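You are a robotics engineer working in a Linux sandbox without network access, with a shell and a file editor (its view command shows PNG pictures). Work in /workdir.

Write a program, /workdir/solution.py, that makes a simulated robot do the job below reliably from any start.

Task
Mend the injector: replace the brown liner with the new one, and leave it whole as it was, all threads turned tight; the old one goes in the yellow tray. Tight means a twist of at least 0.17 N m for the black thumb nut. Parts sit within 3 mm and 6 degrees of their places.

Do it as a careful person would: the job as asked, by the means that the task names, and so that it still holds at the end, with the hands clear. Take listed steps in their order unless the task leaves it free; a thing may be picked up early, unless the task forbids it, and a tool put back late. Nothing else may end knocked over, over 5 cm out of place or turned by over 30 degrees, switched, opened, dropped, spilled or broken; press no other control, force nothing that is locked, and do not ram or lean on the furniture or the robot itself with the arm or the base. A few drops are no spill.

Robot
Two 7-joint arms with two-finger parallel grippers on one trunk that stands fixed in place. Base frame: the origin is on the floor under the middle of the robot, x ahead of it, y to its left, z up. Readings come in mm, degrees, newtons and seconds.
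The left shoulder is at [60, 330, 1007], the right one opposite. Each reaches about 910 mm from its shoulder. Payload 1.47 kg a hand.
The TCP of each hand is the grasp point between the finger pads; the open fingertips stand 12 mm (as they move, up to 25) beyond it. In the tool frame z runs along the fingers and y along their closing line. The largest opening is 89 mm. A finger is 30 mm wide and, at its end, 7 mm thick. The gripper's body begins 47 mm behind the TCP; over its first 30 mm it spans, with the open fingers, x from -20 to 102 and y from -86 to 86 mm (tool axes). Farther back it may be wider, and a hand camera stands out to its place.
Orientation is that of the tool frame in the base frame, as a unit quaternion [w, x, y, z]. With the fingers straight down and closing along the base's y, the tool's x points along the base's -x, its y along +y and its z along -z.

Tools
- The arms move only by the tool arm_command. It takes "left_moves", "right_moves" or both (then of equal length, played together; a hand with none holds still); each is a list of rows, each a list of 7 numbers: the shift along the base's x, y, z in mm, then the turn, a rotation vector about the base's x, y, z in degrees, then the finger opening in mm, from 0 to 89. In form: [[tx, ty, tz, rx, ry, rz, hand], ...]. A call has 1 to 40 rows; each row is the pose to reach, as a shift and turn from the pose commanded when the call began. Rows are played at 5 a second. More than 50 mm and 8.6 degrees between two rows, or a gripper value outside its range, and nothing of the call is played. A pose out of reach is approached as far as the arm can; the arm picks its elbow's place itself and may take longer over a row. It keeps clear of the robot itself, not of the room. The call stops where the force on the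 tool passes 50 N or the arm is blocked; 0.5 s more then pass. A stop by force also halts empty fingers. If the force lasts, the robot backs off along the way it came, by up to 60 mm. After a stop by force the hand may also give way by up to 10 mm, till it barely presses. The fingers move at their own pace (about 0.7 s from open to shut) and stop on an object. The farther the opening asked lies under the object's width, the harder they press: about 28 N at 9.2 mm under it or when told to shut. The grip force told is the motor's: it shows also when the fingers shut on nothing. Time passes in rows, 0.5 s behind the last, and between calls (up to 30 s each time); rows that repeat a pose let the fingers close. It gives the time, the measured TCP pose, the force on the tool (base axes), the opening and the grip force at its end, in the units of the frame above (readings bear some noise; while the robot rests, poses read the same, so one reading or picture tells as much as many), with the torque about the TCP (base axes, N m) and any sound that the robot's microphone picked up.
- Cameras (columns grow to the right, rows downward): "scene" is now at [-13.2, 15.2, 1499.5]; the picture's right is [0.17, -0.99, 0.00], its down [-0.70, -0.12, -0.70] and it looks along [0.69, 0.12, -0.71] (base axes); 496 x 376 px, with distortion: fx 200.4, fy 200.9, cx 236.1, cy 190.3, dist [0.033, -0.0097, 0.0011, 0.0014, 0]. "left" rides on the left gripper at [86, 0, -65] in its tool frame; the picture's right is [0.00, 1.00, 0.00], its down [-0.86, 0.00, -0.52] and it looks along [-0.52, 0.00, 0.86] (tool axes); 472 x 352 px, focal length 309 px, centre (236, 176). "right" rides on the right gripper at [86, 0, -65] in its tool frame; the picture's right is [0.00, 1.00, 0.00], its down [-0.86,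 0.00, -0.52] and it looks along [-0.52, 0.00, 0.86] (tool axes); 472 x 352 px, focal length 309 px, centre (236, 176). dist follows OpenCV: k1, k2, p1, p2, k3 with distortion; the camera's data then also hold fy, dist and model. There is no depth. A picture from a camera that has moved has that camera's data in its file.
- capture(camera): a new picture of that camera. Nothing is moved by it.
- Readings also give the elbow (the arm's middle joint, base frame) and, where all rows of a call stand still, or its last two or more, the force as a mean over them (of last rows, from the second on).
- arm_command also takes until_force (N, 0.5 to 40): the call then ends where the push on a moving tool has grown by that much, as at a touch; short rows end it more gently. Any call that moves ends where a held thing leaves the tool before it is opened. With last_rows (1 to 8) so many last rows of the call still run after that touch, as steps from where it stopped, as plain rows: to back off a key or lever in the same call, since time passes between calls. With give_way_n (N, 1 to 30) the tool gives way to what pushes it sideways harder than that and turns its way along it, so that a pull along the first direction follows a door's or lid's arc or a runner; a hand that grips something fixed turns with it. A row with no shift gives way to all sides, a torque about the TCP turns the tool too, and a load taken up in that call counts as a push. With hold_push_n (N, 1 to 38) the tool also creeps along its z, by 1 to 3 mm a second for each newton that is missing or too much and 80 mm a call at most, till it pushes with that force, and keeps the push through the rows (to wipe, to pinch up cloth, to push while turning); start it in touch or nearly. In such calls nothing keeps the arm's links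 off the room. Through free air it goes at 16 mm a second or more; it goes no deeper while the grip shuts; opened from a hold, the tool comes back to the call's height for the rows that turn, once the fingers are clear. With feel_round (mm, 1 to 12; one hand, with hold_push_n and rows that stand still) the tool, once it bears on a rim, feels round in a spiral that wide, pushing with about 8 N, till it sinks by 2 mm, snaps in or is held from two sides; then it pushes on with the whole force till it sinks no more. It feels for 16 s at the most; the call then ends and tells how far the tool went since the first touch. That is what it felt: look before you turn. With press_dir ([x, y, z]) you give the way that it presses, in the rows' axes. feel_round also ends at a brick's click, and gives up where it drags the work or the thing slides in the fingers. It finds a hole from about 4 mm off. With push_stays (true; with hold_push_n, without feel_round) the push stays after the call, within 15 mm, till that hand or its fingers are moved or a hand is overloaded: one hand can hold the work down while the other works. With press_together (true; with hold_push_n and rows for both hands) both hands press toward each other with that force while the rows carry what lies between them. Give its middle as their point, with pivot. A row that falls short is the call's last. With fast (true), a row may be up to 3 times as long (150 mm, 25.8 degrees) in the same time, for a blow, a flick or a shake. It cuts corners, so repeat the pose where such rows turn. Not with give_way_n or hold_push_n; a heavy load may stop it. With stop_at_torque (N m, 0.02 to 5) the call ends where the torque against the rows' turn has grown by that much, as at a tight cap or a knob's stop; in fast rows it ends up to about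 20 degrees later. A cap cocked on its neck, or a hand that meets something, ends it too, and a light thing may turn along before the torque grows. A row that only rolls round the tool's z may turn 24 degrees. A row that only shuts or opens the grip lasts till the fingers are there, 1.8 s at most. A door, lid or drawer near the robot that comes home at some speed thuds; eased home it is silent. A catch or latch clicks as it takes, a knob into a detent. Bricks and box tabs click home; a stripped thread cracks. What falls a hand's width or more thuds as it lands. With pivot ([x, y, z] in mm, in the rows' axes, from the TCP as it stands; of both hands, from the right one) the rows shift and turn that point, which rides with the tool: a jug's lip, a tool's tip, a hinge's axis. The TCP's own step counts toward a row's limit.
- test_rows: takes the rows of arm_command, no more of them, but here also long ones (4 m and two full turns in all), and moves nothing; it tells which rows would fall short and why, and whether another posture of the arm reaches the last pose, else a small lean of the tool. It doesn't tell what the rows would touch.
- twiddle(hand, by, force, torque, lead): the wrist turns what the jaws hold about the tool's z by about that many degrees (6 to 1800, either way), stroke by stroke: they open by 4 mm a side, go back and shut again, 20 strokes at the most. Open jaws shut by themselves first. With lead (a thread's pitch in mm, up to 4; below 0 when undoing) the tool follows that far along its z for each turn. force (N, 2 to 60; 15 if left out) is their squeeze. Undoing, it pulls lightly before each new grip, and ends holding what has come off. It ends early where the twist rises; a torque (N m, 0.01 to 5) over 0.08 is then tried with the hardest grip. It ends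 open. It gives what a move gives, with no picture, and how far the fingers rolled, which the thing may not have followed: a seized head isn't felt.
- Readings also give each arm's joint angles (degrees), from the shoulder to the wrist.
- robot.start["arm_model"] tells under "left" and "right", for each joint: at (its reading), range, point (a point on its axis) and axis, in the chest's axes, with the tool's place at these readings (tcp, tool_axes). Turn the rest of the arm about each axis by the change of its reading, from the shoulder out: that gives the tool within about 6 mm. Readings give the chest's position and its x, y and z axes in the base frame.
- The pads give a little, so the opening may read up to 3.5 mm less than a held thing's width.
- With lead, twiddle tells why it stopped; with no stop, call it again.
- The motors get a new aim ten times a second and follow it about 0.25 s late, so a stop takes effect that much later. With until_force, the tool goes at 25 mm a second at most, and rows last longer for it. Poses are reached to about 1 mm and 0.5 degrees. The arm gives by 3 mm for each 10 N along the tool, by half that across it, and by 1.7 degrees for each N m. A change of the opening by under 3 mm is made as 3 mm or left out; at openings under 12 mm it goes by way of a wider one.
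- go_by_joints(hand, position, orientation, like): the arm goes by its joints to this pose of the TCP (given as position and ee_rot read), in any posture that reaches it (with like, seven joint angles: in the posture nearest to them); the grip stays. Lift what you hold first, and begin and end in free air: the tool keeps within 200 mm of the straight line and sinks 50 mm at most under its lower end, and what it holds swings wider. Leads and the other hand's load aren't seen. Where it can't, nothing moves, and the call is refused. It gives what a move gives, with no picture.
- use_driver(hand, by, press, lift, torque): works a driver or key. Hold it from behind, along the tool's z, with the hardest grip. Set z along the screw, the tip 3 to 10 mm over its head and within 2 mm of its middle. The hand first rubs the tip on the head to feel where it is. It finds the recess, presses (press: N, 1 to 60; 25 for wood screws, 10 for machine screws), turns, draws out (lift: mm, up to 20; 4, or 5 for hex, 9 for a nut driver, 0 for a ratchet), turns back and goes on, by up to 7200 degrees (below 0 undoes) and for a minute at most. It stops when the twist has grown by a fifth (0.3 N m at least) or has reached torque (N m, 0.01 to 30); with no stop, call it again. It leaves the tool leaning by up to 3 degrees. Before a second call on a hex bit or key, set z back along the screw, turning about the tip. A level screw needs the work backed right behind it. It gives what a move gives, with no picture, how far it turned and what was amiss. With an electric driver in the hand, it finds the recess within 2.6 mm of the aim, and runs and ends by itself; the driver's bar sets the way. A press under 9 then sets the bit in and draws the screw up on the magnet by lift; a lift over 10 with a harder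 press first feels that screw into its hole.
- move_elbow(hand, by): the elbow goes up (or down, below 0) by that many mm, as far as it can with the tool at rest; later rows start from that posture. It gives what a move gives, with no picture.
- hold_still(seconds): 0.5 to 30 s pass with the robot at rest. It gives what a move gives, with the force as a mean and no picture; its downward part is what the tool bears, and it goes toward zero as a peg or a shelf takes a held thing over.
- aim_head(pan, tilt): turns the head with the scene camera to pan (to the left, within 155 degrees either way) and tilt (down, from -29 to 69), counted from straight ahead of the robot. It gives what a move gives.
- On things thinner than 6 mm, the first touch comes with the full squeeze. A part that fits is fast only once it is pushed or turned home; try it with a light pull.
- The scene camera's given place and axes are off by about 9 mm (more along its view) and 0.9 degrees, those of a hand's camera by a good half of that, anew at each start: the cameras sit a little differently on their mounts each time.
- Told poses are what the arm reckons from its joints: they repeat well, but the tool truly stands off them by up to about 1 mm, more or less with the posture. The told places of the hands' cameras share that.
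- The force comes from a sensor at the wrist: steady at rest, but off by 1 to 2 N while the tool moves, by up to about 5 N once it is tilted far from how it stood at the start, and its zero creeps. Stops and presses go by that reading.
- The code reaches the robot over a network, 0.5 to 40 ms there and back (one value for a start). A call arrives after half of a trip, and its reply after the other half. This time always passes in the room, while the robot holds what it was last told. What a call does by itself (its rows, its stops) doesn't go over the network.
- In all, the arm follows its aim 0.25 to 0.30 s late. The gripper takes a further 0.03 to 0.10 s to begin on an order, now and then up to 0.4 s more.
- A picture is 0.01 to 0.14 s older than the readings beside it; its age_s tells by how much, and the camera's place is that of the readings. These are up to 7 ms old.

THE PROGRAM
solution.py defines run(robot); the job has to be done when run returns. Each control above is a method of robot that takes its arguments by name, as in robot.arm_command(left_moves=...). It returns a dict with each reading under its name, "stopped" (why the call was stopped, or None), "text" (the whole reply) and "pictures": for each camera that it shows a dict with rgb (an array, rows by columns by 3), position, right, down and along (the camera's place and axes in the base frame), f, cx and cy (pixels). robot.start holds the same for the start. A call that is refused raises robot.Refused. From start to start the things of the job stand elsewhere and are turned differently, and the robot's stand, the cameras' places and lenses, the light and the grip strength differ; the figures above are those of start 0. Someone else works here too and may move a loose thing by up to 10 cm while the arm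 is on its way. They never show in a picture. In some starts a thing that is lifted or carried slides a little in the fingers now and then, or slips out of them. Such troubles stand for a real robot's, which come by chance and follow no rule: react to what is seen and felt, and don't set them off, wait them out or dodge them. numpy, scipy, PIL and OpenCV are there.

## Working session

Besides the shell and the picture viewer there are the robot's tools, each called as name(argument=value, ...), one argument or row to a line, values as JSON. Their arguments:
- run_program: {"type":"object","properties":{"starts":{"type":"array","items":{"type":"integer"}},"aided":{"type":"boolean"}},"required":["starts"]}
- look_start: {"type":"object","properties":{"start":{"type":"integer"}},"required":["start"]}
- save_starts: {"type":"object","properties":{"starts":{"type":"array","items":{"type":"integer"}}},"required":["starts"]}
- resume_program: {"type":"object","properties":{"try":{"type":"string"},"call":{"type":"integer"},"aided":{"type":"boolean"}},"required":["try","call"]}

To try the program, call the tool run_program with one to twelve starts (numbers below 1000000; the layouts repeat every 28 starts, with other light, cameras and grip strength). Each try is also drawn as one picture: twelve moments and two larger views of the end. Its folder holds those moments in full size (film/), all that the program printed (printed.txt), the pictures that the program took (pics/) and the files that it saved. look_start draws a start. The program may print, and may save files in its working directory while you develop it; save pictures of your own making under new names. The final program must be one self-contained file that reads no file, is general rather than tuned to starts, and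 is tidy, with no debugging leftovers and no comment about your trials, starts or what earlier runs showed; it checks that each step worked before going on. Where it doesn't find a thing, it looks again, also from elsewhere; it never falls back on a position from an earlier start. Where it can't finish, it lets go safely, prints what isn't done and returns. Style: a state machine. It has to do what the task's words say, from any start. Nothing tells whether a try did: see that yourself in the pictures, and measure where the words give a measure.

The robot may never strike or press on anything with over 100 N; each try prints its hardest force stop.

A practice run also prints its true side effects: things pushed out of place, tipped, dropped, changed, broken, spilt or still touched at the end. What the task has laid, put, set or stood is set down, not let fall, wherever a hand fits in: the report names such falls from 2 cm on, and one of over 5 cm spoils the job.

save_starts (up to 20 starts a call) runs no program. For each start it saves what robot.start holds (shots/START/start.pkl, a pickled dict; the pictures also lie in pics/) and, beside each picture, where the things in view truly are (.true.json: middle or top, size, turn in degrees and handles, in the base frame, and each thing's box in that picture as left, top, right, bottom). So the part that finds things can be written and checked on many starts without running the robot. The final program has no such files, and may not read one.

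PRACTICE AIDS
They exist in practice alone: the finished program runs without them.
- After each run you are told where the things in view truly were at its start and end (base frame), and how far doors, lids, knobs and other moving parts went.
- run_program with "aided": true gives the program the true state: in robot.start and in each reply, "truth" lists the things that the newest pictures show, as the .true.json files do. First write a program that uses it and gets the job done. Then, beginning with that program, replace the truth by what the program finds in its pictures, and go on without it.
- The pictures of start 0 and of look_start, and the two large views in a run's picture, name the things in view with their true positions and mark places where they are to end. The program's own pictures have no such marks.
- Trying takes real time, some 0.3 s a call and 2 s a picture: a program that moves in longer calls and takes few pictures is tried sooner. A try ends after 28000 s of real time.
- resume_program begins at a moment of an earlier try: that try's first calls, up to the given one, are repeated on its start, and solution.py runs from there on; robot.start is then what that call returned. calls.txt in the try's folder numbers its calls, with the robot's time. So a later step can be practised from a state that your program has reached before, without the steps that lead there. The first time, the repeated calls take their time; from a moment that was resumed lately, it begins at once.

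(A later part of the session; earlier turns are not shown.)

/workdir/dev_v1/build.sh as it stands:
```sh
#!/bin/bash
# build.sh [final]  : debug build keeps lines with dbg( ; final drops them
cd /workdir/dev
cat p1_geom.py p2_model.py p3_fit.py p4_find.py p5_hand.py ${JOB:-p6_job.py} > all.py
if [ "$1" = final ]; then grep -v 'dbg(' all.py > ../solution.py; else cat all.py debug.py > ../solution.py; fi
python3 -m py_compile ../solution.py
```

run_program(
  starts=[0,3,7,9,12,16,23,26,1,4],
  aided=true,
)

```text
start 0: the program ran to its end; ended at 476 s after 260 calls; force stops 0; side effects: split worn was dropped, not set down; picture: runs/016_start0/film.png
truly, at the start (base frame, mm): injector body middle [670.0, 250.0, 799.0], turned -100.0 degrees; new liner middle [742.0, 424.0, 793.0], turned -76.0 degrees; injector head middle [670.0, 250.0, 844.0], turned -100.0 degrees; black thumb nut middle [678.0, 294.0, 846.0], turned -100.0 degrees; black thumb nut middle [662.0, 206.0, 846.0], turned -100.0 degrees; split scrap top [714.0, 18.0, 754.0], turned -89.0 degrees; yellow tray middle [714.0, 18.0, 762.0], turned -89.0 degrees; liner holder middle [742.0, 424.0, 767.0], turned -76.0 degrees
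truly, at the end (base frame, mm): injector body middle [670.0, 251.0, 799.0], turned -100.0 degrees; new liner middle [559.0, 113.0, 753.0], turned 46.0 degrees; injector head middle [647.0, 417.0, 768.0], turned 33.0 degrees; black thumb nut middle [650.0, 380.0, 760.0], turned -110.0 degrees; black thumb nut middle [650.0, 129.0, 760.0], turned -19.0 degrees; brown liner middle [652.0, 152.0, 753.0], turned 44.0 degrees; split scrap top [714.0, 18.0, 754.0], turned -89.0 degrees
[110] park: it slipped out of the fingers
[121] LANDED the head from [654. 446. 901.] at [647. 417. 768.] local [159.  52.  18.] tilt 0 yaw 33.0 went 30
[149] park: it slipped out of the fingers
[160] LANDED the seal ring from [692. 180. 901.] at [721. 221. 766.] local [-20. -56.  16.] tilt 0 yaw 25.0 went 50
[190] discard: it slipped out of the fingers
[201] LANDED the brown liner from [679.  94. 955.] at [652. 152. 753.] local [-101.   -1.    3.] tilt 90 yaw 44.0 went 65
[230] fit: it slipped out of the fingers
[241] LANDED the new liner from [670. 252. 951.] at [559. 113. 753.] local [-156.   84.    3.] tilt 90 yaw 46.0 went 178
[257] search: end
[260] Not done: the first thumb nut is not in its place; the second thumb nut is not in its place; the head is not in its place; the seal ring is not in its place; the new liner is not in its place; the first thumb nut has not been tightened; the second thumb nut has not been tightened.
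real time 288 s

start 3: the program ran to its end; ended at 472 s after 269 calls; force stops 0; side effects: split worn was dropped, not set down; picture: runs/016_start3/film.png
truly, at the start (base frame, mm): injector body middle [567.0, 80.0, 799.0], turned -83.0 degrees; new liner middle [683.0, 311.0, 793.0], turned -95.0 degrees; injector head middle [567.0, 80.0, 844.0], turned -83.0 degrees; black thumb nut middle [561.0, 125.0, 846.0], turned -83.0 degrees; black thumb nut middle [572.0, 36.0, 846.0], turned -83.0 degrees; split scrap top [643.0, -135.0, 754.0], turned -94.0 degrees; liner holder middle [683.0, 311.0, 767.0], turned -95.0 degrees; yellow tray middle [643.0, -135.0, 762.0], turned -94.0 degrees
truly, at the end (base frame, mm): injector body middle [567.0, 81.0, 799.0], turned -83.0 degrees; new liner middle [567.0, 81.0, 805.0], turned -54.0 degrees; graphite seal ring middle [660.0, 161.0, 754.0], turned -16.0 degrees; injector head middle [688.0, 180.0, 768.0], turned -59.0 degrees; black thumb nut middle [601.0, 210.0, 760.0], turned -162.0 degrees; black thumb nut middle [671.0, 100.0, 760.0], turned 58.0 degrees; brown liner middle [523.0, -36.0, 753.0], turned -138.0 degrees; split scrap top [643.0, -135.0, 754.0], turned -94.0 degrees; liner holder middle [683.0, 311.0, 767.0], turned -95.0 degrees
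[113] park: it slipped out of the fingers
[125] LANDED the head from [690. 180. 864.] at [688. 180. 768.] local [  85. -133.   18.] tilt 0 yaw -59.0 went 2
[153] park: it slipped out of the fingers
[165] LANDED the seal ring from [660. 161. 867.] at [660. 161. 754.] local [  69. -103.    4.] tilt 0 yaw -16.0 went 0
[196] discard: it slipped out of the fingers
[207] LANDED the brown liner from [589. -23. 955.] at [523. -36. 753.] local [-110.   56.    3.] tilt 90 yaw -138.0 went 67
[239] fit: it slipped out of the fingers
[250] LANDED the new liner from [566.  80. 921.] at [567.  81. 805.] local [ 1. -1. 55.] tilt 0 yaw -54.0 went 1
[266] search: end
[269] Not done: the first thumb nut is not in its place; the second thumb nut is not in its place; the head is not in its place; the seal ring is not in its place; the new liner is not in its place; the first thumb nut has not been tightened; the second thumb nut has not been tightened.
real time 287 s

start 7: the program ran to its end; ended at 473 s after 262 calls; force stops 0; side effects: split worn was dropped, not set down; picture: runs/016_start7/film.png
truly, at the start (base frame, mm): injector body middle [573.0, 80.0, 799.0], turned -35.0 degrees; new liner middle [618.0, 262.0, 793.0], turned -97.0 degrees; injector head middle [573.0, 80.0, 844.0], turned -35.0 degrees; black thumb nut middle [536.0, 106.0, 846.0], turned -35.0 degrees; black thumb nut middle [610.0, 54.0, 846.0], turned -35.0 degrees; split scrap top [640.0, -175.0, 754.0], turned -77.0 degrees; liner holder middle [618.0, 262.0, 767.0], turned -97.0 degrees
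truly, at the end (base frame, mm): injector body middle [573.0, 80.0, 799.0], turned -35.0 degrees; new liner middle [573.0, 80.0, 805.0], turned -13.0 degrees; injector head middle [581.0, 209.0, 763.0], turned -14.0 degrees; black thumb nut middle [659.0, 151.0, 760.0], turned -138.0 degrees; black thumb nut middle [550.0, -40.0, 760.0], turned 160.0 degrees; brown liner middle [571.0, -44.0, 753.0], turned -46.0 degrees; split scrap top [640.0, -175.0, 754.0], turned -77.0 degrees; liner holder middle [618.0, 262.0, 767.0], turned -97.0 degrees
[107] park: it slipped out of the fingers
[118] LANDED the head from [540. 130. 902.] at [581. 209. 763.] local [  68. -110.   13.] tilt 100 yaw -14.0 went 89
[147] park: it slipped out of the fingers
[159] LANDED the seal ring from [661.  -1. 853.] at [659.  -1. 754.] local [-115.   17.    4.] tilt 0 yaw -29.0 went 2
[188] discard: it slipped out of the fingers
[199] LANDED the brown liner from [595. -83. 956.] at [571. -44. 753.] local [-68. 102.   3.] tilt 90 yaw -46.0 went 46
[232] fit: it slipped out of the fingers
[243] LANDED the new liner from [574.  79. 922.] at [573.  80. 805.] local [ 1. -0. 55.] tilt 0 yaw -13.0 went 1
[259] search: end
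[262] Not done: the first thumb nut is not in its place; the second thumb nut is not in its place; the head is not in its place; the seal ring is not in its place; the new liner is not in its place; the first thumb nut has not been tightened; the second thumb nut has not been tightened.
real time 278 s

start 9: the program ran to its end; ended at 486 s after 268 calls; force stops 0; side effects: split worn was dropped, not set down; picture: runs/016_start9/film.png
truly, at the start (base frame, mm): injector body middle [576.0, 119.0, 799.0], turned -69.0 degrees; new liner middle [670.0, 362.0, 793.0], turned -82.0 degrees; injector head middle [576.0, 119.0, 844.0], turned -69.0 degrees; black thumb nut middle [560.0, 161.0, 846.0], turned -69.0 degrees; black thumb nut middle [592.0, 77.0, 846.0], turned -69.0 degrees; split scrap top [626.0, -100.0, 754.0], turned -82.0 degrees; yellow tray middle [626.0, -100.0, 762.0], turned -82.0 degrees; liner holder middle [670.0, 362.0, 767.0], turned -82.0 degrees
truly, at the end (base frame, mm): injector body middle [576.0, 119.0, 799.0], turned -69.0 degrees; new liner middle [576.0, 120.0, 805.0], turned -89.0 degrees; injector head middle [599.0, 270.0, 768.0], turned -5.0 degrees; black thumb nut middle [660.0, 199.0, 760.0], turned 70.0 degrees; black thumb nut middle [681.0, 139.0, 760.0], turned 165.0 degrees; brown liner middle [508.0, 27.0, 753.0], turned 82.0 degrees; split scrap top [626.0, -100.0, 754.0], turned -82.0 degrees; liner holder middle [670.0, 362.0, 767.0], turned -82.0 degrees
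[112] park: it slipped out of the fingers
[124] LANDED the head from [600. 270. 867.] at [599. 270. 768.] local [131. -75.  18.] tilt 0 yaw -5.0 went 1
[152] park: it slipped out of the fingers
[163] LANDED the seal ring from [621.  11. 902.] at [613.  25. 754.] local [-103.   -1.    4.] tilt 0 yaw -36.0 went 16
[194] discard: it slipped out of the fingers
[205] LANDED the brown liner from [588. -30. 955.] at [508.  27. 753.] local [-63.  96.   3.] tilt 90 yaw 82.0 went 99
[238] fit: it slipped out of the fingers
[249] LANDED the new liner from [576. 120. 921.] at [576. 120. 805.] local [-1. -0. 55.] tilt 0 yaw -89.0 went 0
[265] search: end
[268] Not done: the first thumb nut is not in its place; the second thumb nut is not in its place; the head is not in its place; the seal ring is not in its place; the new liner is not in its place; the first thumb nut has not been tightened; the second thumb nut has not been tightened.
real time 284 s

start 12: the program ran to its end; ended at 467 s after 261 calls; force stops 0; side effects: split worn was dropped, not set down; picture: runs/016_start12/film.png
truly, at the start (base frame, mm): injector body middle [516.0, 68.0, 799.0], turned -109.0 degrees; new liner middle [581.0, 250.0, 793.0], turned -89.0 degrees; injector head middle [516.0, 68.0, 844.0], turned -109.0 degrees; black thumb nut middle [531.0, 110.0, 846.0], turned -109.0 degrees; black thumb nut middle [501.0, 25.0, 846.0], turned -109.0 degrees; split scrap top [536.0, -201.0, 754.0], turned -99.0 degrees; yellow tray middle [536.0, -201.0, 762.0], turned -99.0 degrees; liner holder middle [581.0, 250.0, 767.0], turned -89.0 degrees; headspace cap middle [805.0, -210.0, 821.0], turned -90.0 degrees; vial cap middle [804.0, -93.0, 782.0], turned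 -90.0 degrees; vial cap middle [804.0, -151.0, 782.0], turned -90.0 degrees; vial cap middle [804.0, -50.0, 782.0], turned -90.0 degrees
truly, at the end (base frame, mm): injector body middle [516.0, 67.0, 799.0], turned -109.0 degrees; new liner middle [572.0, 168.0, 753.0], turned -141.0 degrees; graphite seal ring middle [579.0, 96.0, 766.0], turned -58.0 degrees; injector head middle [651.0, 109.0, 768.0], turned -88.0 degrees; black thumb nut middle [610.0, 20.0, 760.0], turned 18.0 degrees; black thumb nut middle [510.0, -61.0, 760.0], turned 111.0 degrees; brown liner middle [487.0, -64.0, 753.0], turned -149.0 degrees; split scrap top [536.0, -201.0, 754.0], turned -99.0 degrees; liner holder middle [581.0, 251.0, 767.0], turned -89.0 degrees
[109] park: it slipped out of the fingers
[121] LANDED the head from [650. 110. 867.] at [651. 109. 768.] local [  84. -113.   18.] tilt 0 yaw -88.0 went 1
[149] park: it slipped out of the fingers
[161] LANDED the seal ring from [630.  90. 886.] at [579.  96. 766.] local [ 48. -50.  16.] tilt 0 yaw -58.0 went 52
[191] discard: it slipped out of the fingers
[202] LANDED the brown liner from [ 508. -132.  955.] at [487. -64. 753.] local [-134.  -16.    3.] tilt 90 yaw -149.0 went 71
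[231] fit: it slipped out of the fingers
[242] LANDED the new liner from [549. 158. 952.] at [572. 168. 753.] local [113. -19.   3.] tilt 90 yaw -141.0 went 25
[258] search: end
[261] Not done: the first thumb nut is not in its place; the second thumb nut is not in its place; the head is not in its place; the seal ring is not in its place; the new liner is not in its place; the first thumb nut has not been tightened; the second thumb nut has not been tightened.
real time 276 s

start 16: the program ran to its end; ended at 469 s after 262 calls; force stops 0; side effects: split worn was dropped, not set down; picture: runs/016_start16/film.png
truly, at the start (base frame, mm): injector body middle [599.0, 65.0, 799.0], turned -127.0 degrees; new liner middle [684.0, 251.0, 793.0], turned -107.0 degrees; injector head middle [599.0, 65.0, 844.0], turned -127.0 degrees; black thumb nut middle [626.0, 101.0, 846.0], turned -127.0 degrees; black thumb nut middle [572.0, 29.0, 846.0], turned -127.0 degrees; split scrap top [625.0, -183.0, 754.0], turned -82.0 degrees; yellow tray middle [625.0, -183.0, 762.0], turned -82.0 degrees; liner holder middle [684.0, 251.0, 767.0], turned -107.0 degrees
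truly, at the end (base frame, mm): injector body middle [599.0, 65.0, 799.0], turned -127.0 degrees; new liner middle [599.0, 65.0, 805.0], turned -164.0 degrees; graphite seal ring middle [600.0, -79.0, 765.0], turned -30.0 degrees; injector head middle [557.0, -46.0, 768.0], turned -45.0 degrees; black thumb nut middle [690.0, 150.0, 760.0], turned 128.0 degrees; black thumb nut middle [570.0, 200.0, 760.0], turned -129.0 degrees; brown liner middle [601.0, -35.0, 753.0], turned 55.0 degrees; split scrap top [625.0, -183.0, 754.0], turned -82.0 degrees; liner holder middle [684.0, 251.0, 767.0], turned -107.0 degrees
[109] park: it slipped out of the fingers
[120] LANDED the head from [560. -60. 902.] at [557. -46. 768.] local [-114.  -33.   18.] tilt 0 yaw -45.0 went 15
[149] park: it slipped out of the fingers
[161] LANDED the seal ring from [599. -80. 882.] at [600. -80. 765.] local [-116.  -88.   15.] tilt 0 yaw -30.0 went 1
[191] discard: it slipped out of the fingers
[202] LANDED the brown liner from [ 594. -113.  956.] at [601. -35. 753.] local [-80. -62.   3.] tilt 90 yaw 55.0 went 78
[232] fit: it slipped out of the fingers
[243] LANDED the new liner from [600.  66. 925.] at [599.  65. 805.] local [-1. -0. 55.] tilt 0 yaw -164.0 went 1
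[259] search: end
[262] Not done: the first thumb nut is not in its place; the second thumb nut is not in its place; the head is not in its place; the seal ring is not in its place; the new liner is not in its place; the first thumb nut has not been tightened; the second thumb nut has not been tightened.
real time 276 s

start 23: the program ran to its end; ended at 453 s after 260 calls; force stops 0; side effects: split worn was dropped, not set down; picture: runs/016_start23/film.png
truly, at the start (base frame, mm): injector body middle [673.0, 123.0, 799.0], turned -123.0 degrees; new liner middle [714.0, 364.0, 793.0], turned -122.0 degrees; injector head middle [673.0, 123.0, 844.0], turned -123.0 degrees; black thumb nut middle [698.0, 161.0, 846.0], turned -123.0 degrees; black thumb nut middle [648.0, 86.0, 846.0], turned -123.0 degrees; split scrap top [740.0, -98.0, 754.0], turned -99.0 degrees
truly, at the end (base frame, mm): injector body middle [673.0, 124.0, 799.0], turned -124.0 degrees; new liner middle [672.0, 114.0, 829.0], turned -4.0 degrees; injector head middle [610.0, -12.0, 768.0], turned -55.0 degrees; black thumb nut middle [700.0, 250.0, 760.0], turned -161.0 degrees; black thumb nut middle [631.0, 251.0, 760.0], turned -151.0 degrees; brown liner middle [738.0, 49.0, 753.0], turned 5.0 degrees; split scrap top [740.0, -98.0, 754.0], turned -99.0 degrees; liner holder middle [714.0, 364.0, 767.0], turned -122.0 degrees
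[109] park: it slipped out of the fingers
[121] LANDED the head from [610. -10. 867.] at [610. -12. 768.] local [-148.  -23.   18.] tilt 0 yaw -55.0 went 2
[148] park: it slipped out of the fingers
[159] LANDED the seal ring from [650.  -0. 901.] at [653.  18. 754.] local [-99. -42.   4.] tilt 0 yaw -102.0 went 19
[189] discard: it slipped out of the fingers
[200] LANDED the brown liner from [699. -13. 955.] at [738.  49. 753.] local [-26. -96.   3.] tilt 90 yaw 5.0 went 73
[230] fit: it slipped out of the fingers
[241] LANDED the new liner from [672. 124. 951.] at [672. 114. 829.] local [-9. -5. 79.] tilt 90 yaw -4.0 went 10
[257] search: end
[260] Not done: the first thumb nut is not in its place; the second thumb nut is not in its place; the head is not in its place; the seal ring is not in its place; the new liner is not in its place; the first thumb nut has not been tightened; the second thumb nut has not been tightened.
real time 274 s

start 26: the program ran to its end; ended at 477 s after 264 calls; force stops 0; side effects: split worn was dropped, not set down; picture: runs/016_start26/film.png
truly, at the start (base frame, mm): injector body middle [636.0, 210.0, 799.0], turned -47.0 degrees; new liner middle [627.0, 372.0, 793.0], turned -99.0 degrees; injector head middle [636.0, 210.0, 844.0], turned -47.0 degrees; black thumb nut middle [606.0, 243.0, 846.0], turned -47.0 degrees; black thumb nut middle [666.0, 177.0, 846.0], turned -47.0 degrees; split scrap top [577.0, -82.0, 754.0], turned -93.0 degrees; yellow tray middle [577.0, -82.0, 762.0], turned -93.0 degrees; liner holder middle [627.0, 372.0, 767.0], turned -99.0 degrees
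truly, at the end (base frame, mm): injector body middle [636.0, 210.0, 799.0], turned -47.0 degrees; new liner middle [659.0, 228.0, 765.0], turned 46.0 degrees; injector head middle [570.0, 70.0, 768.0], turned -5.0 degrees; black thumb nut middle [560.0, 130.0, 760.0], turned 99.0 degrees; black thumb nut middle [700.0, 300.0, 760.0], turned -168.0 degrees; brown liner middle [556.0, -54.0, 757.0], turned 60.0 degrees; split scrap top [577.0, -82.0, 754.0], turned -93.0 degrees; liner holder middle [627.0, 372.0, 767.0], turned -99.0 degrees
[109] park: it slipped out of the fingers
[121] LANDED the head from [570.  70. 882.] at [570.  70. 768.] local [-58. 143.  18.] tilt 0 yaw -5.0 went 0
[149] park: it slipped out of the fingers
[161] LANDED the seal ring from [600.  90. 842.] at [601. 100. 754.] local [-57. 100.   4.] tilt 0 yaw -113.0 went 10
[193] discard: it slipped out of the fingers
[204] LANDED the brown liner from [544. -69. 902.] at [556. -54. 757.] local [-139.  238.    7.] tilt 90 yaw 60.0 went 19
[234] fit: it slipped out of the fingers
[245] LANDED the new liner from [636. 210. 950.] at [659. 228. 765.] local [ -2. -29.  15.] tilt 90 yaw 46.0 went 29
[261] search: end
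[264] Not done: the first thumb nut is not in its place; the second thumb nut is not in its place; the head is not in its place; the seal ring is not in its place; the new liner is not in its place; the first thumb nut has not been tightened; the second thumb nut has not been tightened.
real time 289 s

start 1: the program ran to its end; ended at 478 s after 270 calls; force stops 0; side effects: split worn was dropped, not set down; picture: runs/016_start1/film.png
truly, at the start (base frame, mm): injector body middle [589.0, 226.0, 799.0], turned -63.0 degrees; new liner middle [634.0, 410.0, 793.0], turned -107.0 degrees; injector head middle [589.0, 226.0, 844.0], turned -63.0 degrees; black thumb nut middle [569.0, 266.0, 846.0], turned -63.0 degrees; black thumb nut middle [609.0, 186.0, 846.0], turned -63.0 degrees; split scrap top [609.0, -14.0, 754.0], turned -54.0 degrees; yellow tray middle [609.0, -14.0, 762.0], turned -54.0 degrees; liner holder middle [634.0, 410.0, 767.0], turned -107.0 degrees; headspace cap middle [855.0, -60.0, 821.0], turned -90.0 degrees; headspace cap middle [863.0, -112.0, 821.0], turned -90.0 degrees; headspace cap middle [855.0, -164.0, 821.0], turned -90.0 degrees; headspace vial middle [855.0, -60.0, 787.0], turned -90.0 degrees; headspace vial middle [863.0, -112.0, 787.0], turned -90.0 degrees; headspace vial middle [855.0, -164.0, 787.0], turned -90.0 degrees; vial cap middle [854.0, 0.0, 782.0], turned -90.0 degrees; sample vial middle [854.0, 0.0, 768.0], turned -90.0 degrees
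truly, at the end (base frame, mm): injector body middle [589.0, 227.0, 799.0], turned -63.0 degrees; new liner middle [589.0, 227.0, 805.0], turned -104.0 degrees; graphite seal ring middle [601.0, 90.0, 754.0], turned -69.0 degrees; injector head middle [516.0, 112.0, 768.0], turned -47.0 degrees; black thumb nut middle [671.0, 301.0, 760.0], turned 96.0 degrees; black thumb nut middle [650.0, 120.0, 760.0], turned 158.0 degrees; brown liner middle [506.0, 3.0, 753.0], turned -79.0 degrees; split scrap top [609.0, -14.0, 754.0], turned -54.0 degrees; liner holder middle [634.0, 410.0, 767.0], turned -107.0 degrees
[113] park: it slipped out of the fingers
[125] LANDED the head from [520. 111. 882.] at [516. 112. 768.] local [-69. 116.  18.] tilt 0 yaw -47.0 went 4
[152] park: it slipped out of the fingers
[163] LANDED the seal ring from [599.  99. 902.] at [601.  90. 754.] local [-127.   50.    4.] tilt 0 yaw -69.0 went 10
[195] discard: it slipped out of the fingers
[206] LANDED the brown liner from [575. -24. 954.] at [506.   3. 753.] local [-162.  175.    3.] tilt 90 yaw -79.0 went 74
[240] fit: it slipped out of the fingers
[251] LANDED the new liner from [590. 226. 919.] at [589. 227. 805.] local [ 1. -1. 55.] tilt 0 yaw -104.0 went 2
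[267] search: end
[270] Not done: the first thumb nut is not in its place; the second thumb nut is not in its place; the head is not in its place; the seal ring is not in its place; the new liner is not in its place; the first thumb nut has not been tightened; the second thumb nut has not been tightened.
real time 285 s

start 4: the program ran to its end; ended at 467 s after 263 calls; force stops 0; side effects: split worn was dropped, not set down; picture: runs/016_start4/film.png
truly, at the start (base frame, mm): injector body middle [606.0, 79.0, 799.0], turned -62.0 degrees; new liner middle [614.0, 277.0, 793.0], turned -95.0 degrees; injector head middle [606.0, 79.0, 844.0], turned -62.0 degrees; black thumb nut middle [585.0, 119.0, 846.0], turned -62.0 degrees; black thumb nut middle [627.0, 39.0, 846.0], turned -62.0 degrees; split scrap top [629.0, -180.0, 754.0], turned -112.0 degrees; liner holder middle [614.0, 277.0, 767.0], turned -95.0 degrees; yellow tray middle [629.0, -180.0, 762.0], turned -112.0 degrees
truly, at the end (base frame, mm): injector body middle [606.0, 80.0, 799.0], turned -62.0 degrees; new liner middle [609.0, 119.0, 801.0], turned -69.0 degrees; graphite seal ring middle [687.0, 284.0, 758.0], turned 122.0 degrees; injector head middle [481.0, 58.0, 768.0], turned -55.0 degrees; black thumb nut middle [540.0, 179.0, 760.0], turned -56.0 degrees; black thumb nut middle [540.0, -21.0, 760.0], turned 90.0 degrees; brown liner middle [593.0, -97.0, 753.0], turned 121.0 degrees; split scrap top [629.0, -180.0, 754.0], turned -112.0 degrees; liner holder middle [614.0, 277.0, 767.0], turned -95.0 degrees
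[108] park: it slipped out of the fingers
[120] LANDED the head from [480.  60. 868.] at [481.  58. 768.] local [ 39. 120.  18.] tilt 0 yaw -55.0 went 2
[146] park: it slipped out of the fingers
[157] LANDED the seal ring from [617.  98. 902.] at [687. 284. 758.] local [ 140. -169.    8.] tilt 90 yaw 122.0 went 199
[190] discard: it slipped out of the fingers
[201] LANDED the brown liner from [ 602. -161.  955.] at [593. -97. 753.] local [-151.   95.    3.] tilt 90 yaw 121.0 went 65
[233] fit: it slipped out of the fingers
[244] LANDED the new liner from [605.  81. 950.] at [609. 119. 801.] local [ 32. -22.  51.] tilt 0 yaw -69.0 went 38
[260] search: end
[263] Not done: the first thumb nut is not in its place; the second thumb nut is not in its place; the head is not in its place; the seal ring is not in its place; the new liner is not in its place; the first thumb nut has not been tightened; the second thumb nut has not been tightened.
real time 282 s
```

```bash
cd /workdir; ls; wc -l dev/*.py; cat dev/build.sh
```

```text
__pycache__
dev
dev_v1
pics
runs
shots
solution.py
start0
tmp
  1570 dev/all.py
    61 dev/base.py
    98 dev/debug.py
    12 dev/mont.py
    22 dev/off.py
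    21 dev/ortho.py
   137 dev/p1_geom.py
    83 dev/p2_model.py
   144 dev/p3_fit.py
   175 dev/p4_find.py
   201 dev/p5_hand.py
   166 dev/p6_world.py
   166 dev/p7_plan.py
   498 dev/p8_job.py
    16 dev/t_cal.py
    28 dev/t_dims.py
    29 dev/t_model.py
    37 dev/t_plan.py
    20 dev/x_calib.py
    50 dev/x_drop.py
  3534 total
#!/bin/bash
# build.sh [final]  : debug build keeps lines with dbg( ; final drops them.  CFG='dict(...)' sets debug options; EXTRA=file appended
cd /workdir/dev
cat p1_geom.py p2_model.py p3_fit.py p4_find.py p5_hand.py p6_world.py p7_plan.py p8_job.py > all.py
if [ "$1" = final ]; then grep -v 'dbg(' all.py > ../solution.py; else (cat all.py; echo; echo "CFG = ${CFG:-dict()}"; cat debug.py ${EXTRA}) > ../solution.py; fi
python3 -m py_compile ../solution.py
```

```bash
cd /workdir/dev; cat p1_geom.py p2_model.py p3_fit.py
```

```text
import cv2
import numpy as np
from scipy.spatial.transform import Rotation

BENCH = 750.0
UP = np.array([0.0, 0.0, 1.0])


# ---------------------------------------------------------------- poses (4 x 4 matrices, mm and degrees)

def shift(x=0.0, y=0.0, z=0.0):
    pose = np.eye(4)
    pose[:3, 3] = x, y, z
    return pose


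def turn(x=0.0, y=0.0, z=0.0):
    pose = np.eye(4)
    pose[:3, :3] = Rotation.from_rotvec([x, y, z], degrees=True).as_matrix()
    return pose


def inverse(pose):
    back = np.eye(4)
    back[:3, :3] = pose[:3, :3].T
    back[:3, 3] = -pose[:3, :3].T @ pose[:3, 3]
    return back


def apply(pose, points):
    return np.asarray(points, float) @ pose[:3, :3].T + pose[:3, 3]


def nudge(six):
    return shift(*six[:3]) @ turn(*six[3:])


def rotvec(pose):
    return Rotation.from_matrix(pose[:3, :3]).as_rotvec(degrees=True)


def bearing(vector):
    return float(np.degrees(np.arctan2(vector[1], vector[0])))


def heading(degrees):
    return np.array([np.cos(np.radians(degrees)), np.sin(np.radians(degrees)), 0.0])


def wrap(degrees, period=360.0):
    return (degrees + period / 2) % period - period / 2


def length(vector):
    return float(np.linalg.norm(vector))


def at(position, height):
    return np.array([position[0], position[1], height], float)


def yaw_of(pose):
    return bearing(pose[:3, 0])


def tilt_of(pose):
    return float(np.degrees(np.arccos(np.clip(pose[2, 2], -1, 1))))


def apart(one, other):
    """The distance between two places as seen from above."""
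    return length(np.subtract(one[:2], other[:2]))


# ---------------------------------------------------------------- shapes

def disc(diameter, x=0.0, corners=24):
    angles = np.arange(corners) * 2 * np.pi / corners
    return np.stack([x + diameter / 2 * np.cos(angles), diameter / 2 * np.sin(angles)], 1)


def slab(long, wide, radius=0.0):
    points = []
    for quarter, (sx, sy) in enumerate([(1, 1), (-1, 1), (-1, -1), (1, -1)]):
        middle = np.array([sx * (long / 2 - radius), sy * (wide / 2 - radius)])
        for angle in np.linspace(0, 90, 5) if radius else [0]:
            points.append(middle + radius * heading(90 * quarter + angle)[:2])
    return np.array(points)


class Prism:
    """A convex outline drawn out from z = low to z = high. A flat one is a mark on a face."""

    def __init__(self, colour, outline, low, high):
        self.colour, self.outline, self.low, self.high = colour, outline, low, high
        sides = np.roll(outline, -1, 0) - outline
        normals = np.stack([sides[:, 1], -sides[:, 0], 0 * sides[:, 0]], 1)
        normals /= np.linalg.norm(normals, axis=1)[:, None]
        self.normals = np.vstack([normals, UP, -UP])
        self.offsets = np.r_[(normals[:, :2] * outline).sum(1), high, -low]
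        self.middle = np.r_[outline.mean(0), (low + high) / 2]

    def entry(self, eye, rays, grow=0.0):
        """For each ray, the multiple of it at which it enters the prism (inf for a miss)."""
        room = self.offsets + grow - self.normals @ eye
        rate = rays @ self.normals.T
        rate[np.abs(rate) < 1e-9] = 1e-9
        reach = room / rate
        enter = np.where(rate < 0, reach, -np.inf).max(1)
        leave = np.where(rate > 0, reach, np.inf).min(1)
        return np.where((enter <= leave + 1e-9) & (leave > 0), enter, np.inf)

    def distance(self, points):
        return (points @ self.normals.T - self.offsets).max(-1)

    def corners(self):
        return np.vstack([np.c_[self.outline, np.full(len(self.outline), z)] for z in (self.low, self.high)])

    def silhouette(self, eye, spacing):
        """Points on the outline seen from the eye, and the outline's direction at each."""
        count = len(self.outline)
        facing = self.normals @ eye > self.offsets
        side, lower, upper = facing[:count], *np.split(self.corners(), 2)
        if self.low == self.high:
            edges = [(upper, np.roll(upper, -1, 0), np.full(count, facing[-2]))]
        else:
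            edges = [(upper, np.roll(upper, -1, 0), side != facing[-2]),
                     (lower, np.roll(lower, -1, 0), side != facing[-1]),
                     (lower, upper, side != np.roll(side, 1))]
        points, tangents = [np.zeros((0, 3))], [np.zeros((0, 3))]
        for starts, ends, used in edges:
            for start, end in zip(starts[used], ends[used]):
                span = length(end - start)
                steps = max(1, int(span / spacing))
                points.append(start + np.outer((np.arange(steps) + 0.5) / steps, end - start))
                tangents.append(np.tile((end - start) / span, (steps, 1)))
        return np.vstack(points), np.vstack(tangents)


def corners_of(shape):
    return np.vstack([prism.corners() for prism in shape])


def moved(shape, x=0.0, z=0.0):
    return [Prism(prism.colour, prism.outline + [x, 0], prism.low + z, prism.high + z) for prism in shape]


# Each shape stands on z = 0 of its own frame. The injector's bar runs along its x.
PLATE_TOP, FLANGE_TOP, STUD_TOP, STUD_X = 10.5, 76.0, 99.0, 45.0
LINER_LENGTH, HOLDER_TOP, HOLDER_FLOOR, TRAY_FLOOR, TRAY_RIM = 78.0, 35.0, 4.0, 4.0, 24.0
BODY = [Prism('teal', slab(150, 120), 0, PLATE_TOP),
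        Prism('column', slab(48, 44.5, 3), PLATE_TOP, 68.5),
        Prism('grey', slab(115, 36.5, 9), 68.5, FLANGE_TOP),
        *(Prism('steel', disc(5, x, 8), FLANGE_TOP, STUD_TOP) for x in (STUD_X, -STUD_X))]
HEAD = [Prism('grey', slab(112, 30.2, 8), 0, 10), Prism('grey', disc(23), 10, 23),
        Prism('green', disc(20.3), 23, 35.5), Prism('red', disc(5.2, 0, 12), 36, 36),
        *(Prism('hole', disc(5.5, x, 12), 10, 10) for x in (STUD_X, -STUD_X))]
NUT = [Prism('black', disc(13), 0, 6.5), Prism('black', disc(24.4), 6.5, 20)]
RING = [Prism('black', disc(15.7), 0, 8.6)]
OLD_LINER = [Prism('brown', disc(6.35, 0, 12), 0, LINER_LENGTH)]
NEW_LINER = [Prism('blue', disc(6.35, 0, 12), 0, LINER_LENGTH)]
WORKTOP = [Prism('bench', slab(4000, 4000), -100, 0)]
HOLDER = [Prism('white', disc(92), 0, HOLDER_TOP)]
TRAY = [Prism('yellow', slab(130, 110), 0, TRAY_FLOOR),
        *(Prism('yellow', slab(4, 110) + [x, 0], 0, TRAY_RIM) for x in (63, -63)),
        *(Prism('yellow', slab(130, 4) + [0, y], 0, TRAY_RIM) for y in (53, -53))]


def fingertip(opening):
    """How far the fingertips stand beyond the TCP."""
    return float(np.interp(opening, [25, 33, 40, 60, 89], [24.7, 24.2, 23.7, 20.6, 11.6]))


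def finger_shape(opening, grow=0.0):
    """Pads, ribs and links of both fingers in the tool's frame."""
    tip, shape = fingertip(opening), []
    for side in (1, -1):
        for wide, thick, low, high in ((30, 7, tip - 40, tip), (22, 12.5, tip - 40, tip - 9), (30, 38, -60, tip - 32)):
            outline = slab(wide + 2 * grow, thick + grow) + [0, side * (opening + thick + grow) / 2]
            shape.append(Prism('finger', outline, low, high + grow))
    return shape


def gripper_points(opening):
    """Points all over the fingers, the gripper's body and the wrist, in the tool's frame."""
    boxes = finger_shape(opening) + [Prism('body', slab(122, 172) + [41, 0], -130, -47), Prism('wrist', slab(100, 100), -300, -130)]
    points = []
    for box in boxes:
        low, high = box.corners().min(0), box.corners().max(0)
        spacing = 8 if box.colour == 'finger' else 20
        grid = np.stack(np.meshgrid(*(np.linspace(a, b, int((b - a) / spacing) + 2) for a, b in zip(low, high))), -1).reshape(-1, 3)
        points.append(grid[box.distance(grid) > -0.01])
    return np.vstack(points)


def contrast_table():
    """The step of colour, as weights of red, green and blue, from a face to what lies beside it."""
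    brightness = np.ones(3) / 3
    table = {('red', 'green'): np.array([-0.5, 0.5, 0.0]), ('hole', 'grey'): brightness}
    for dark in ('black', 'teal', 'brown'):
        for light in ('grey', 'bench', 'white', 'yellow'):
            table[dark, light], table[light, dark] = brightness, -brightness
    for light in ('grey', 'bench', 'white'):
        table['green', light] = np.array([0.7, -0.3, 0.0])
        table['blue', light] = np.array([0.7, 0.0, -0.3])
    table['green', 'yellow'] = table['blue', 'yellow'] = np.array([1.0, 0.0, 0.0])
    table['yellow', 'bench'] = np.array([-0.3, 0.0, 1.0])
    table['grey', 'bench'] = np.array([0.6, 0.4, -0.6])
    table['green', 'teal'] = np.array([0.0, -1.0, 0.5])
    table['black', 'teal'] = np.array([0.0, 0.5, 0.5])
    table['blue', 'teal'] = np.array([0.0, 0.0, -1.0])
    table['brown', 'teal'] = np.array([-0.5, 0.25, 0.25])
    return table


CONTRAST = contrast_table()
WEAK_EDGE = 3.0
PIXEL_ORIGIN = -0.5


# ---------------------------------------------------------------- pictures and fitting shapes to them

class Picture:
    """A picture with its camera's pose (x right, y down, z along the view)."""

    def __init__(self, data):
        self.rgb = np.asarray(data['rgb'], np.float32)
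        self.focal = np.array([data['f'], data.get('fy', data['f'])], float)
        self.centre = np.array([data['cx'], data['cy']], float)
        self.dist = np.array(data.get('dist', np.zeros(5)), float)
        self.told = shift(*data['position'])
        axes = np.stack([data['right'], data['down'], data['along']], 1)
        self.told[:3, :3] = Rotation.from_matrix(axes).as_matrix()
        self.pose = self.told
        self.tool = None
        self.fingers = []

    def pixels(self, local):
        """Pixel places of points given in the camera's own frame."""
        x, y = (local[..., axis] / np.maximum(local[..., 2], 1.0) for axis in (0, 1))
        k1, k2, p1, p2, _ = self.dist
        r2 = np.minimum(x * x + y * y, 4.0)
        gain = 1 + k1 * r2 + k2 * r2 * r2
        bent = np.stack([x * gain + 2 * p1 * x * y + p2 * (r2 + 2 * x * x),
                         y * gain + p1 * (r2 + 2 * y * y) + 2 * p2 * x * y], -1)
        return bent * self.focal + self.centre + PIXEL_ORIGIN

    def project(self, points):
        return self.pixels(apply(inverse(self.pose), points))

    def rays(self, pixels):
        flat = (np.asarray(pixels, float) - self.centre - PIXEL_ORIGIN) / self.focal
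        return np.c_[flat, np.ones(len(flat))] @ self.pose[:3, :3].T

    def inside(self, pixels, margin=0.0):
        size = np.array(self.rgb.shape[1::-1]) - 1
        return ((pixels >= margin) & (pixels <= size - margin)).all(-1)

    def sample(self, pixels):
        pixels = pixels.astype(np.float32)
        return cv2.remap(self.rgb, pixels[..., 0], pixels[..., 1], cv2.INTER_LINEAR, borderMode=cv2.BORDER_REPLICATE)


def cast(picture, pixels, scene):
    """For each pixel, the index in the scene (a list of prisms with poses) of what it shows, or -1, and its depth."""
    rays, eye = picture.rays(pixels), picture.pose[:3, 3]
    depths = np.full((len(scene) + 1, len(rays)), 1e6)
    for index, (prism, pose) in enumerate(scene):
        grow = 0.05 if prism.low == prism.high else 0.0
        back = inverse(pose)
        depths[index + 1] = prism.entry(apply(back, eye), rays @ back[:3, :3].T, grow)
    return depths.argmin(0) - 1, depths.min(0)


def placed(shape, pose):
    return [(prism, pose) for prism in shape]


def distance_to(scene, points):
    """How far each point is from the nearest prism of the scene; below 0 inside it."""
    return np.min([prism.distance(apply(inverse(pose), points)) for prism, pose in scene], 0)


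def edge_samples(picture, shape, pose, others, spacing):
    """Where the shape's outline should show with clear contrast: its points in the shape's frame, the
    outward direction in the picture and the expected step of colour."""
    scene = placed(shape, pose) + others + picture.fingers
    eye = apply(inverse(pose), picture.pose[:3, 3])
    found = [(index, *prism.silhouette(eye, spacing)) for index, prism in enumerate(shape)]
    owner = np.concatenate([np.full(len(points), index) for index, points, _ in found])
    points, tangents = (np.vstack([item[k] for item in found]) for k in (1, 2))
    pixels = picture.project(apply(pose, points))
    along = picture.project(apply(pose, points + 0.1 * tangents)) - pixels
    along /= np.linalg.norm(along, axis=1)[:, None] + 1e-9
    outward = np.stack([along[:, 1], -along[:, 0]], 1)
    middles = picture.project(apply(pose, np.array([prism.middle for prism in shape])))[owner]
    outward *= np.sign(((pixels - middles) * outward).sum(1))[:, None]
    probes = [pixels + outward * offset for offset in (-0.3, -2.0, 0.3, 3.0)]
    shown = cast(picture, np.vstack(probes), scene)[0].reshape(4, -1)
    names = np.array([prism.colour for prism, _ in scene] + ['bench'])[shown]
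    keep = picture.inside(pixels, 4) & (shown[0] == owner) & (names[1] == names[0]) & (names[2] == names[3])
    steps = np.array([CONTRAST.get(pair, np.zeros(3)) for pair in zip(names[0], names[3])]).reshape(-1, 3)
    keep &= steps.any(1)
    return points[keep], outward[keep], steps[keep]


def find_edges(picture, pixels, outward, steps, radius):
    """How far outward of each pixel the edge lies, and how strong it is."""
    offsets = np.arange(-radius - 1, radius + 1.01, 0.5)
    along = np.stack([-outward[:, 1], outward[:, 0]], 1)
    line = pixels[:, None] + outward[:, None] * offsets[None, :, None]
    colours = sum(picture.sample(line + along[:, None] * side) for side in (-1, 0, 1)) / 3
    profile = (colours * steps[:, None]).sum(2)
    slope = profile[:, 2:] - profile[:, :-2]
    nearness = 1 - 0.3 * (offsets[2:-2] / radius) ** 2
    best = (slope[:, 1:-1] * nearness).argmax(1) + 1
    before, peak, after = (slope[np.arange(len(best)), best + k] for k in (-1, 0, 1))
    fine = np.clip(0.5 * (after - before) / np.maximum(2 * peak - before - after, 1e-6), -1, 1)
    return offsets[best + 1] + 0.5 * fine, peak


def fit_edges(items, sigmas, radii, spacing=2.5):
    """Finds the numbers that lay the shapes' outlines on the pictures' edges.

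    Each item is (picture, shape, others, locate); locate(numbers) gives the camera's pose and the
    shape's. The numbers start at zero and are held there loosely by their sigmas. Returns them and, for
    each item, how many of its outline's points lie on an edge, and how many were tried."""
    sigmas = np.array(sigmas, float)
    numbers = np.zeros(len(sigmas))

    def pixels_of(picture, locate, points, values):
        camera, pose = locate(values)
        return picture.pixels(apply(inverse(camera) @ pose, points))

    for radius in radii:
        rows, misses, weights, owners = [], [], [], []
        for index, (picture, shape, others, locate) in enumerate(items):
            picture.pose, pose = locate(numbers)
            points, outward, steps = edge_samples(picture, shape, pose, others, spacing)
            if len(points):
                pixels = pixels_of(picture, locate, points, numbers)
                miss, strength = find_edges(picture, pixels, outward, steps, radius)
                moved = [pixels_of(picture, locate, points, numbers + 0.01 * unit) for unit in np.eye(len(numbers))]
                rows.append(np.stack([((new - pixels) * outward).sum(1) / 0.01 for new in moved], 1))
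                misses.append(miss)
                weights.append(np.clip((strength - WEAK_EDGE) / (2 * WEAK_EDGE), 0, 1))
                owners.append(np.full(len(points), index))
        if not rows:
            return numbers, [(0, 0)] * len(items)
        jacobian, miss, weight, owner = np.vstack(rows), *map(np.concatenate, (misses, weights, owners))
        step = np.zeros(len(numbers))
        for scale in np.geomspace(radius, max(0.5, radius / 6), 6):
            trust = weight / (1 + ((miss - jacobian @ step) / scale) ** 2) ** 2
            step = np.linalg.solve(jacobian.T * trust @ jacobian + np.diag(sigmas ** -2),
                                   jacobian.T @ (trust * miss) - numbers / sigmas ** 2)
        numbers = numbers + step
    good = (np.abs(miss - jacobian @ step) < 1.0) & (weight > 0)
    return numbers, [(good[owner == k].sum(), (owner == k).sum()) for k in range(len(items))]


def pooled(marks):
    """The share and the count of points on an edge, over all pictures of a fit."""
    count, total = np.sum(marks, 0)
    return count / max(total, 1), int(count)
```

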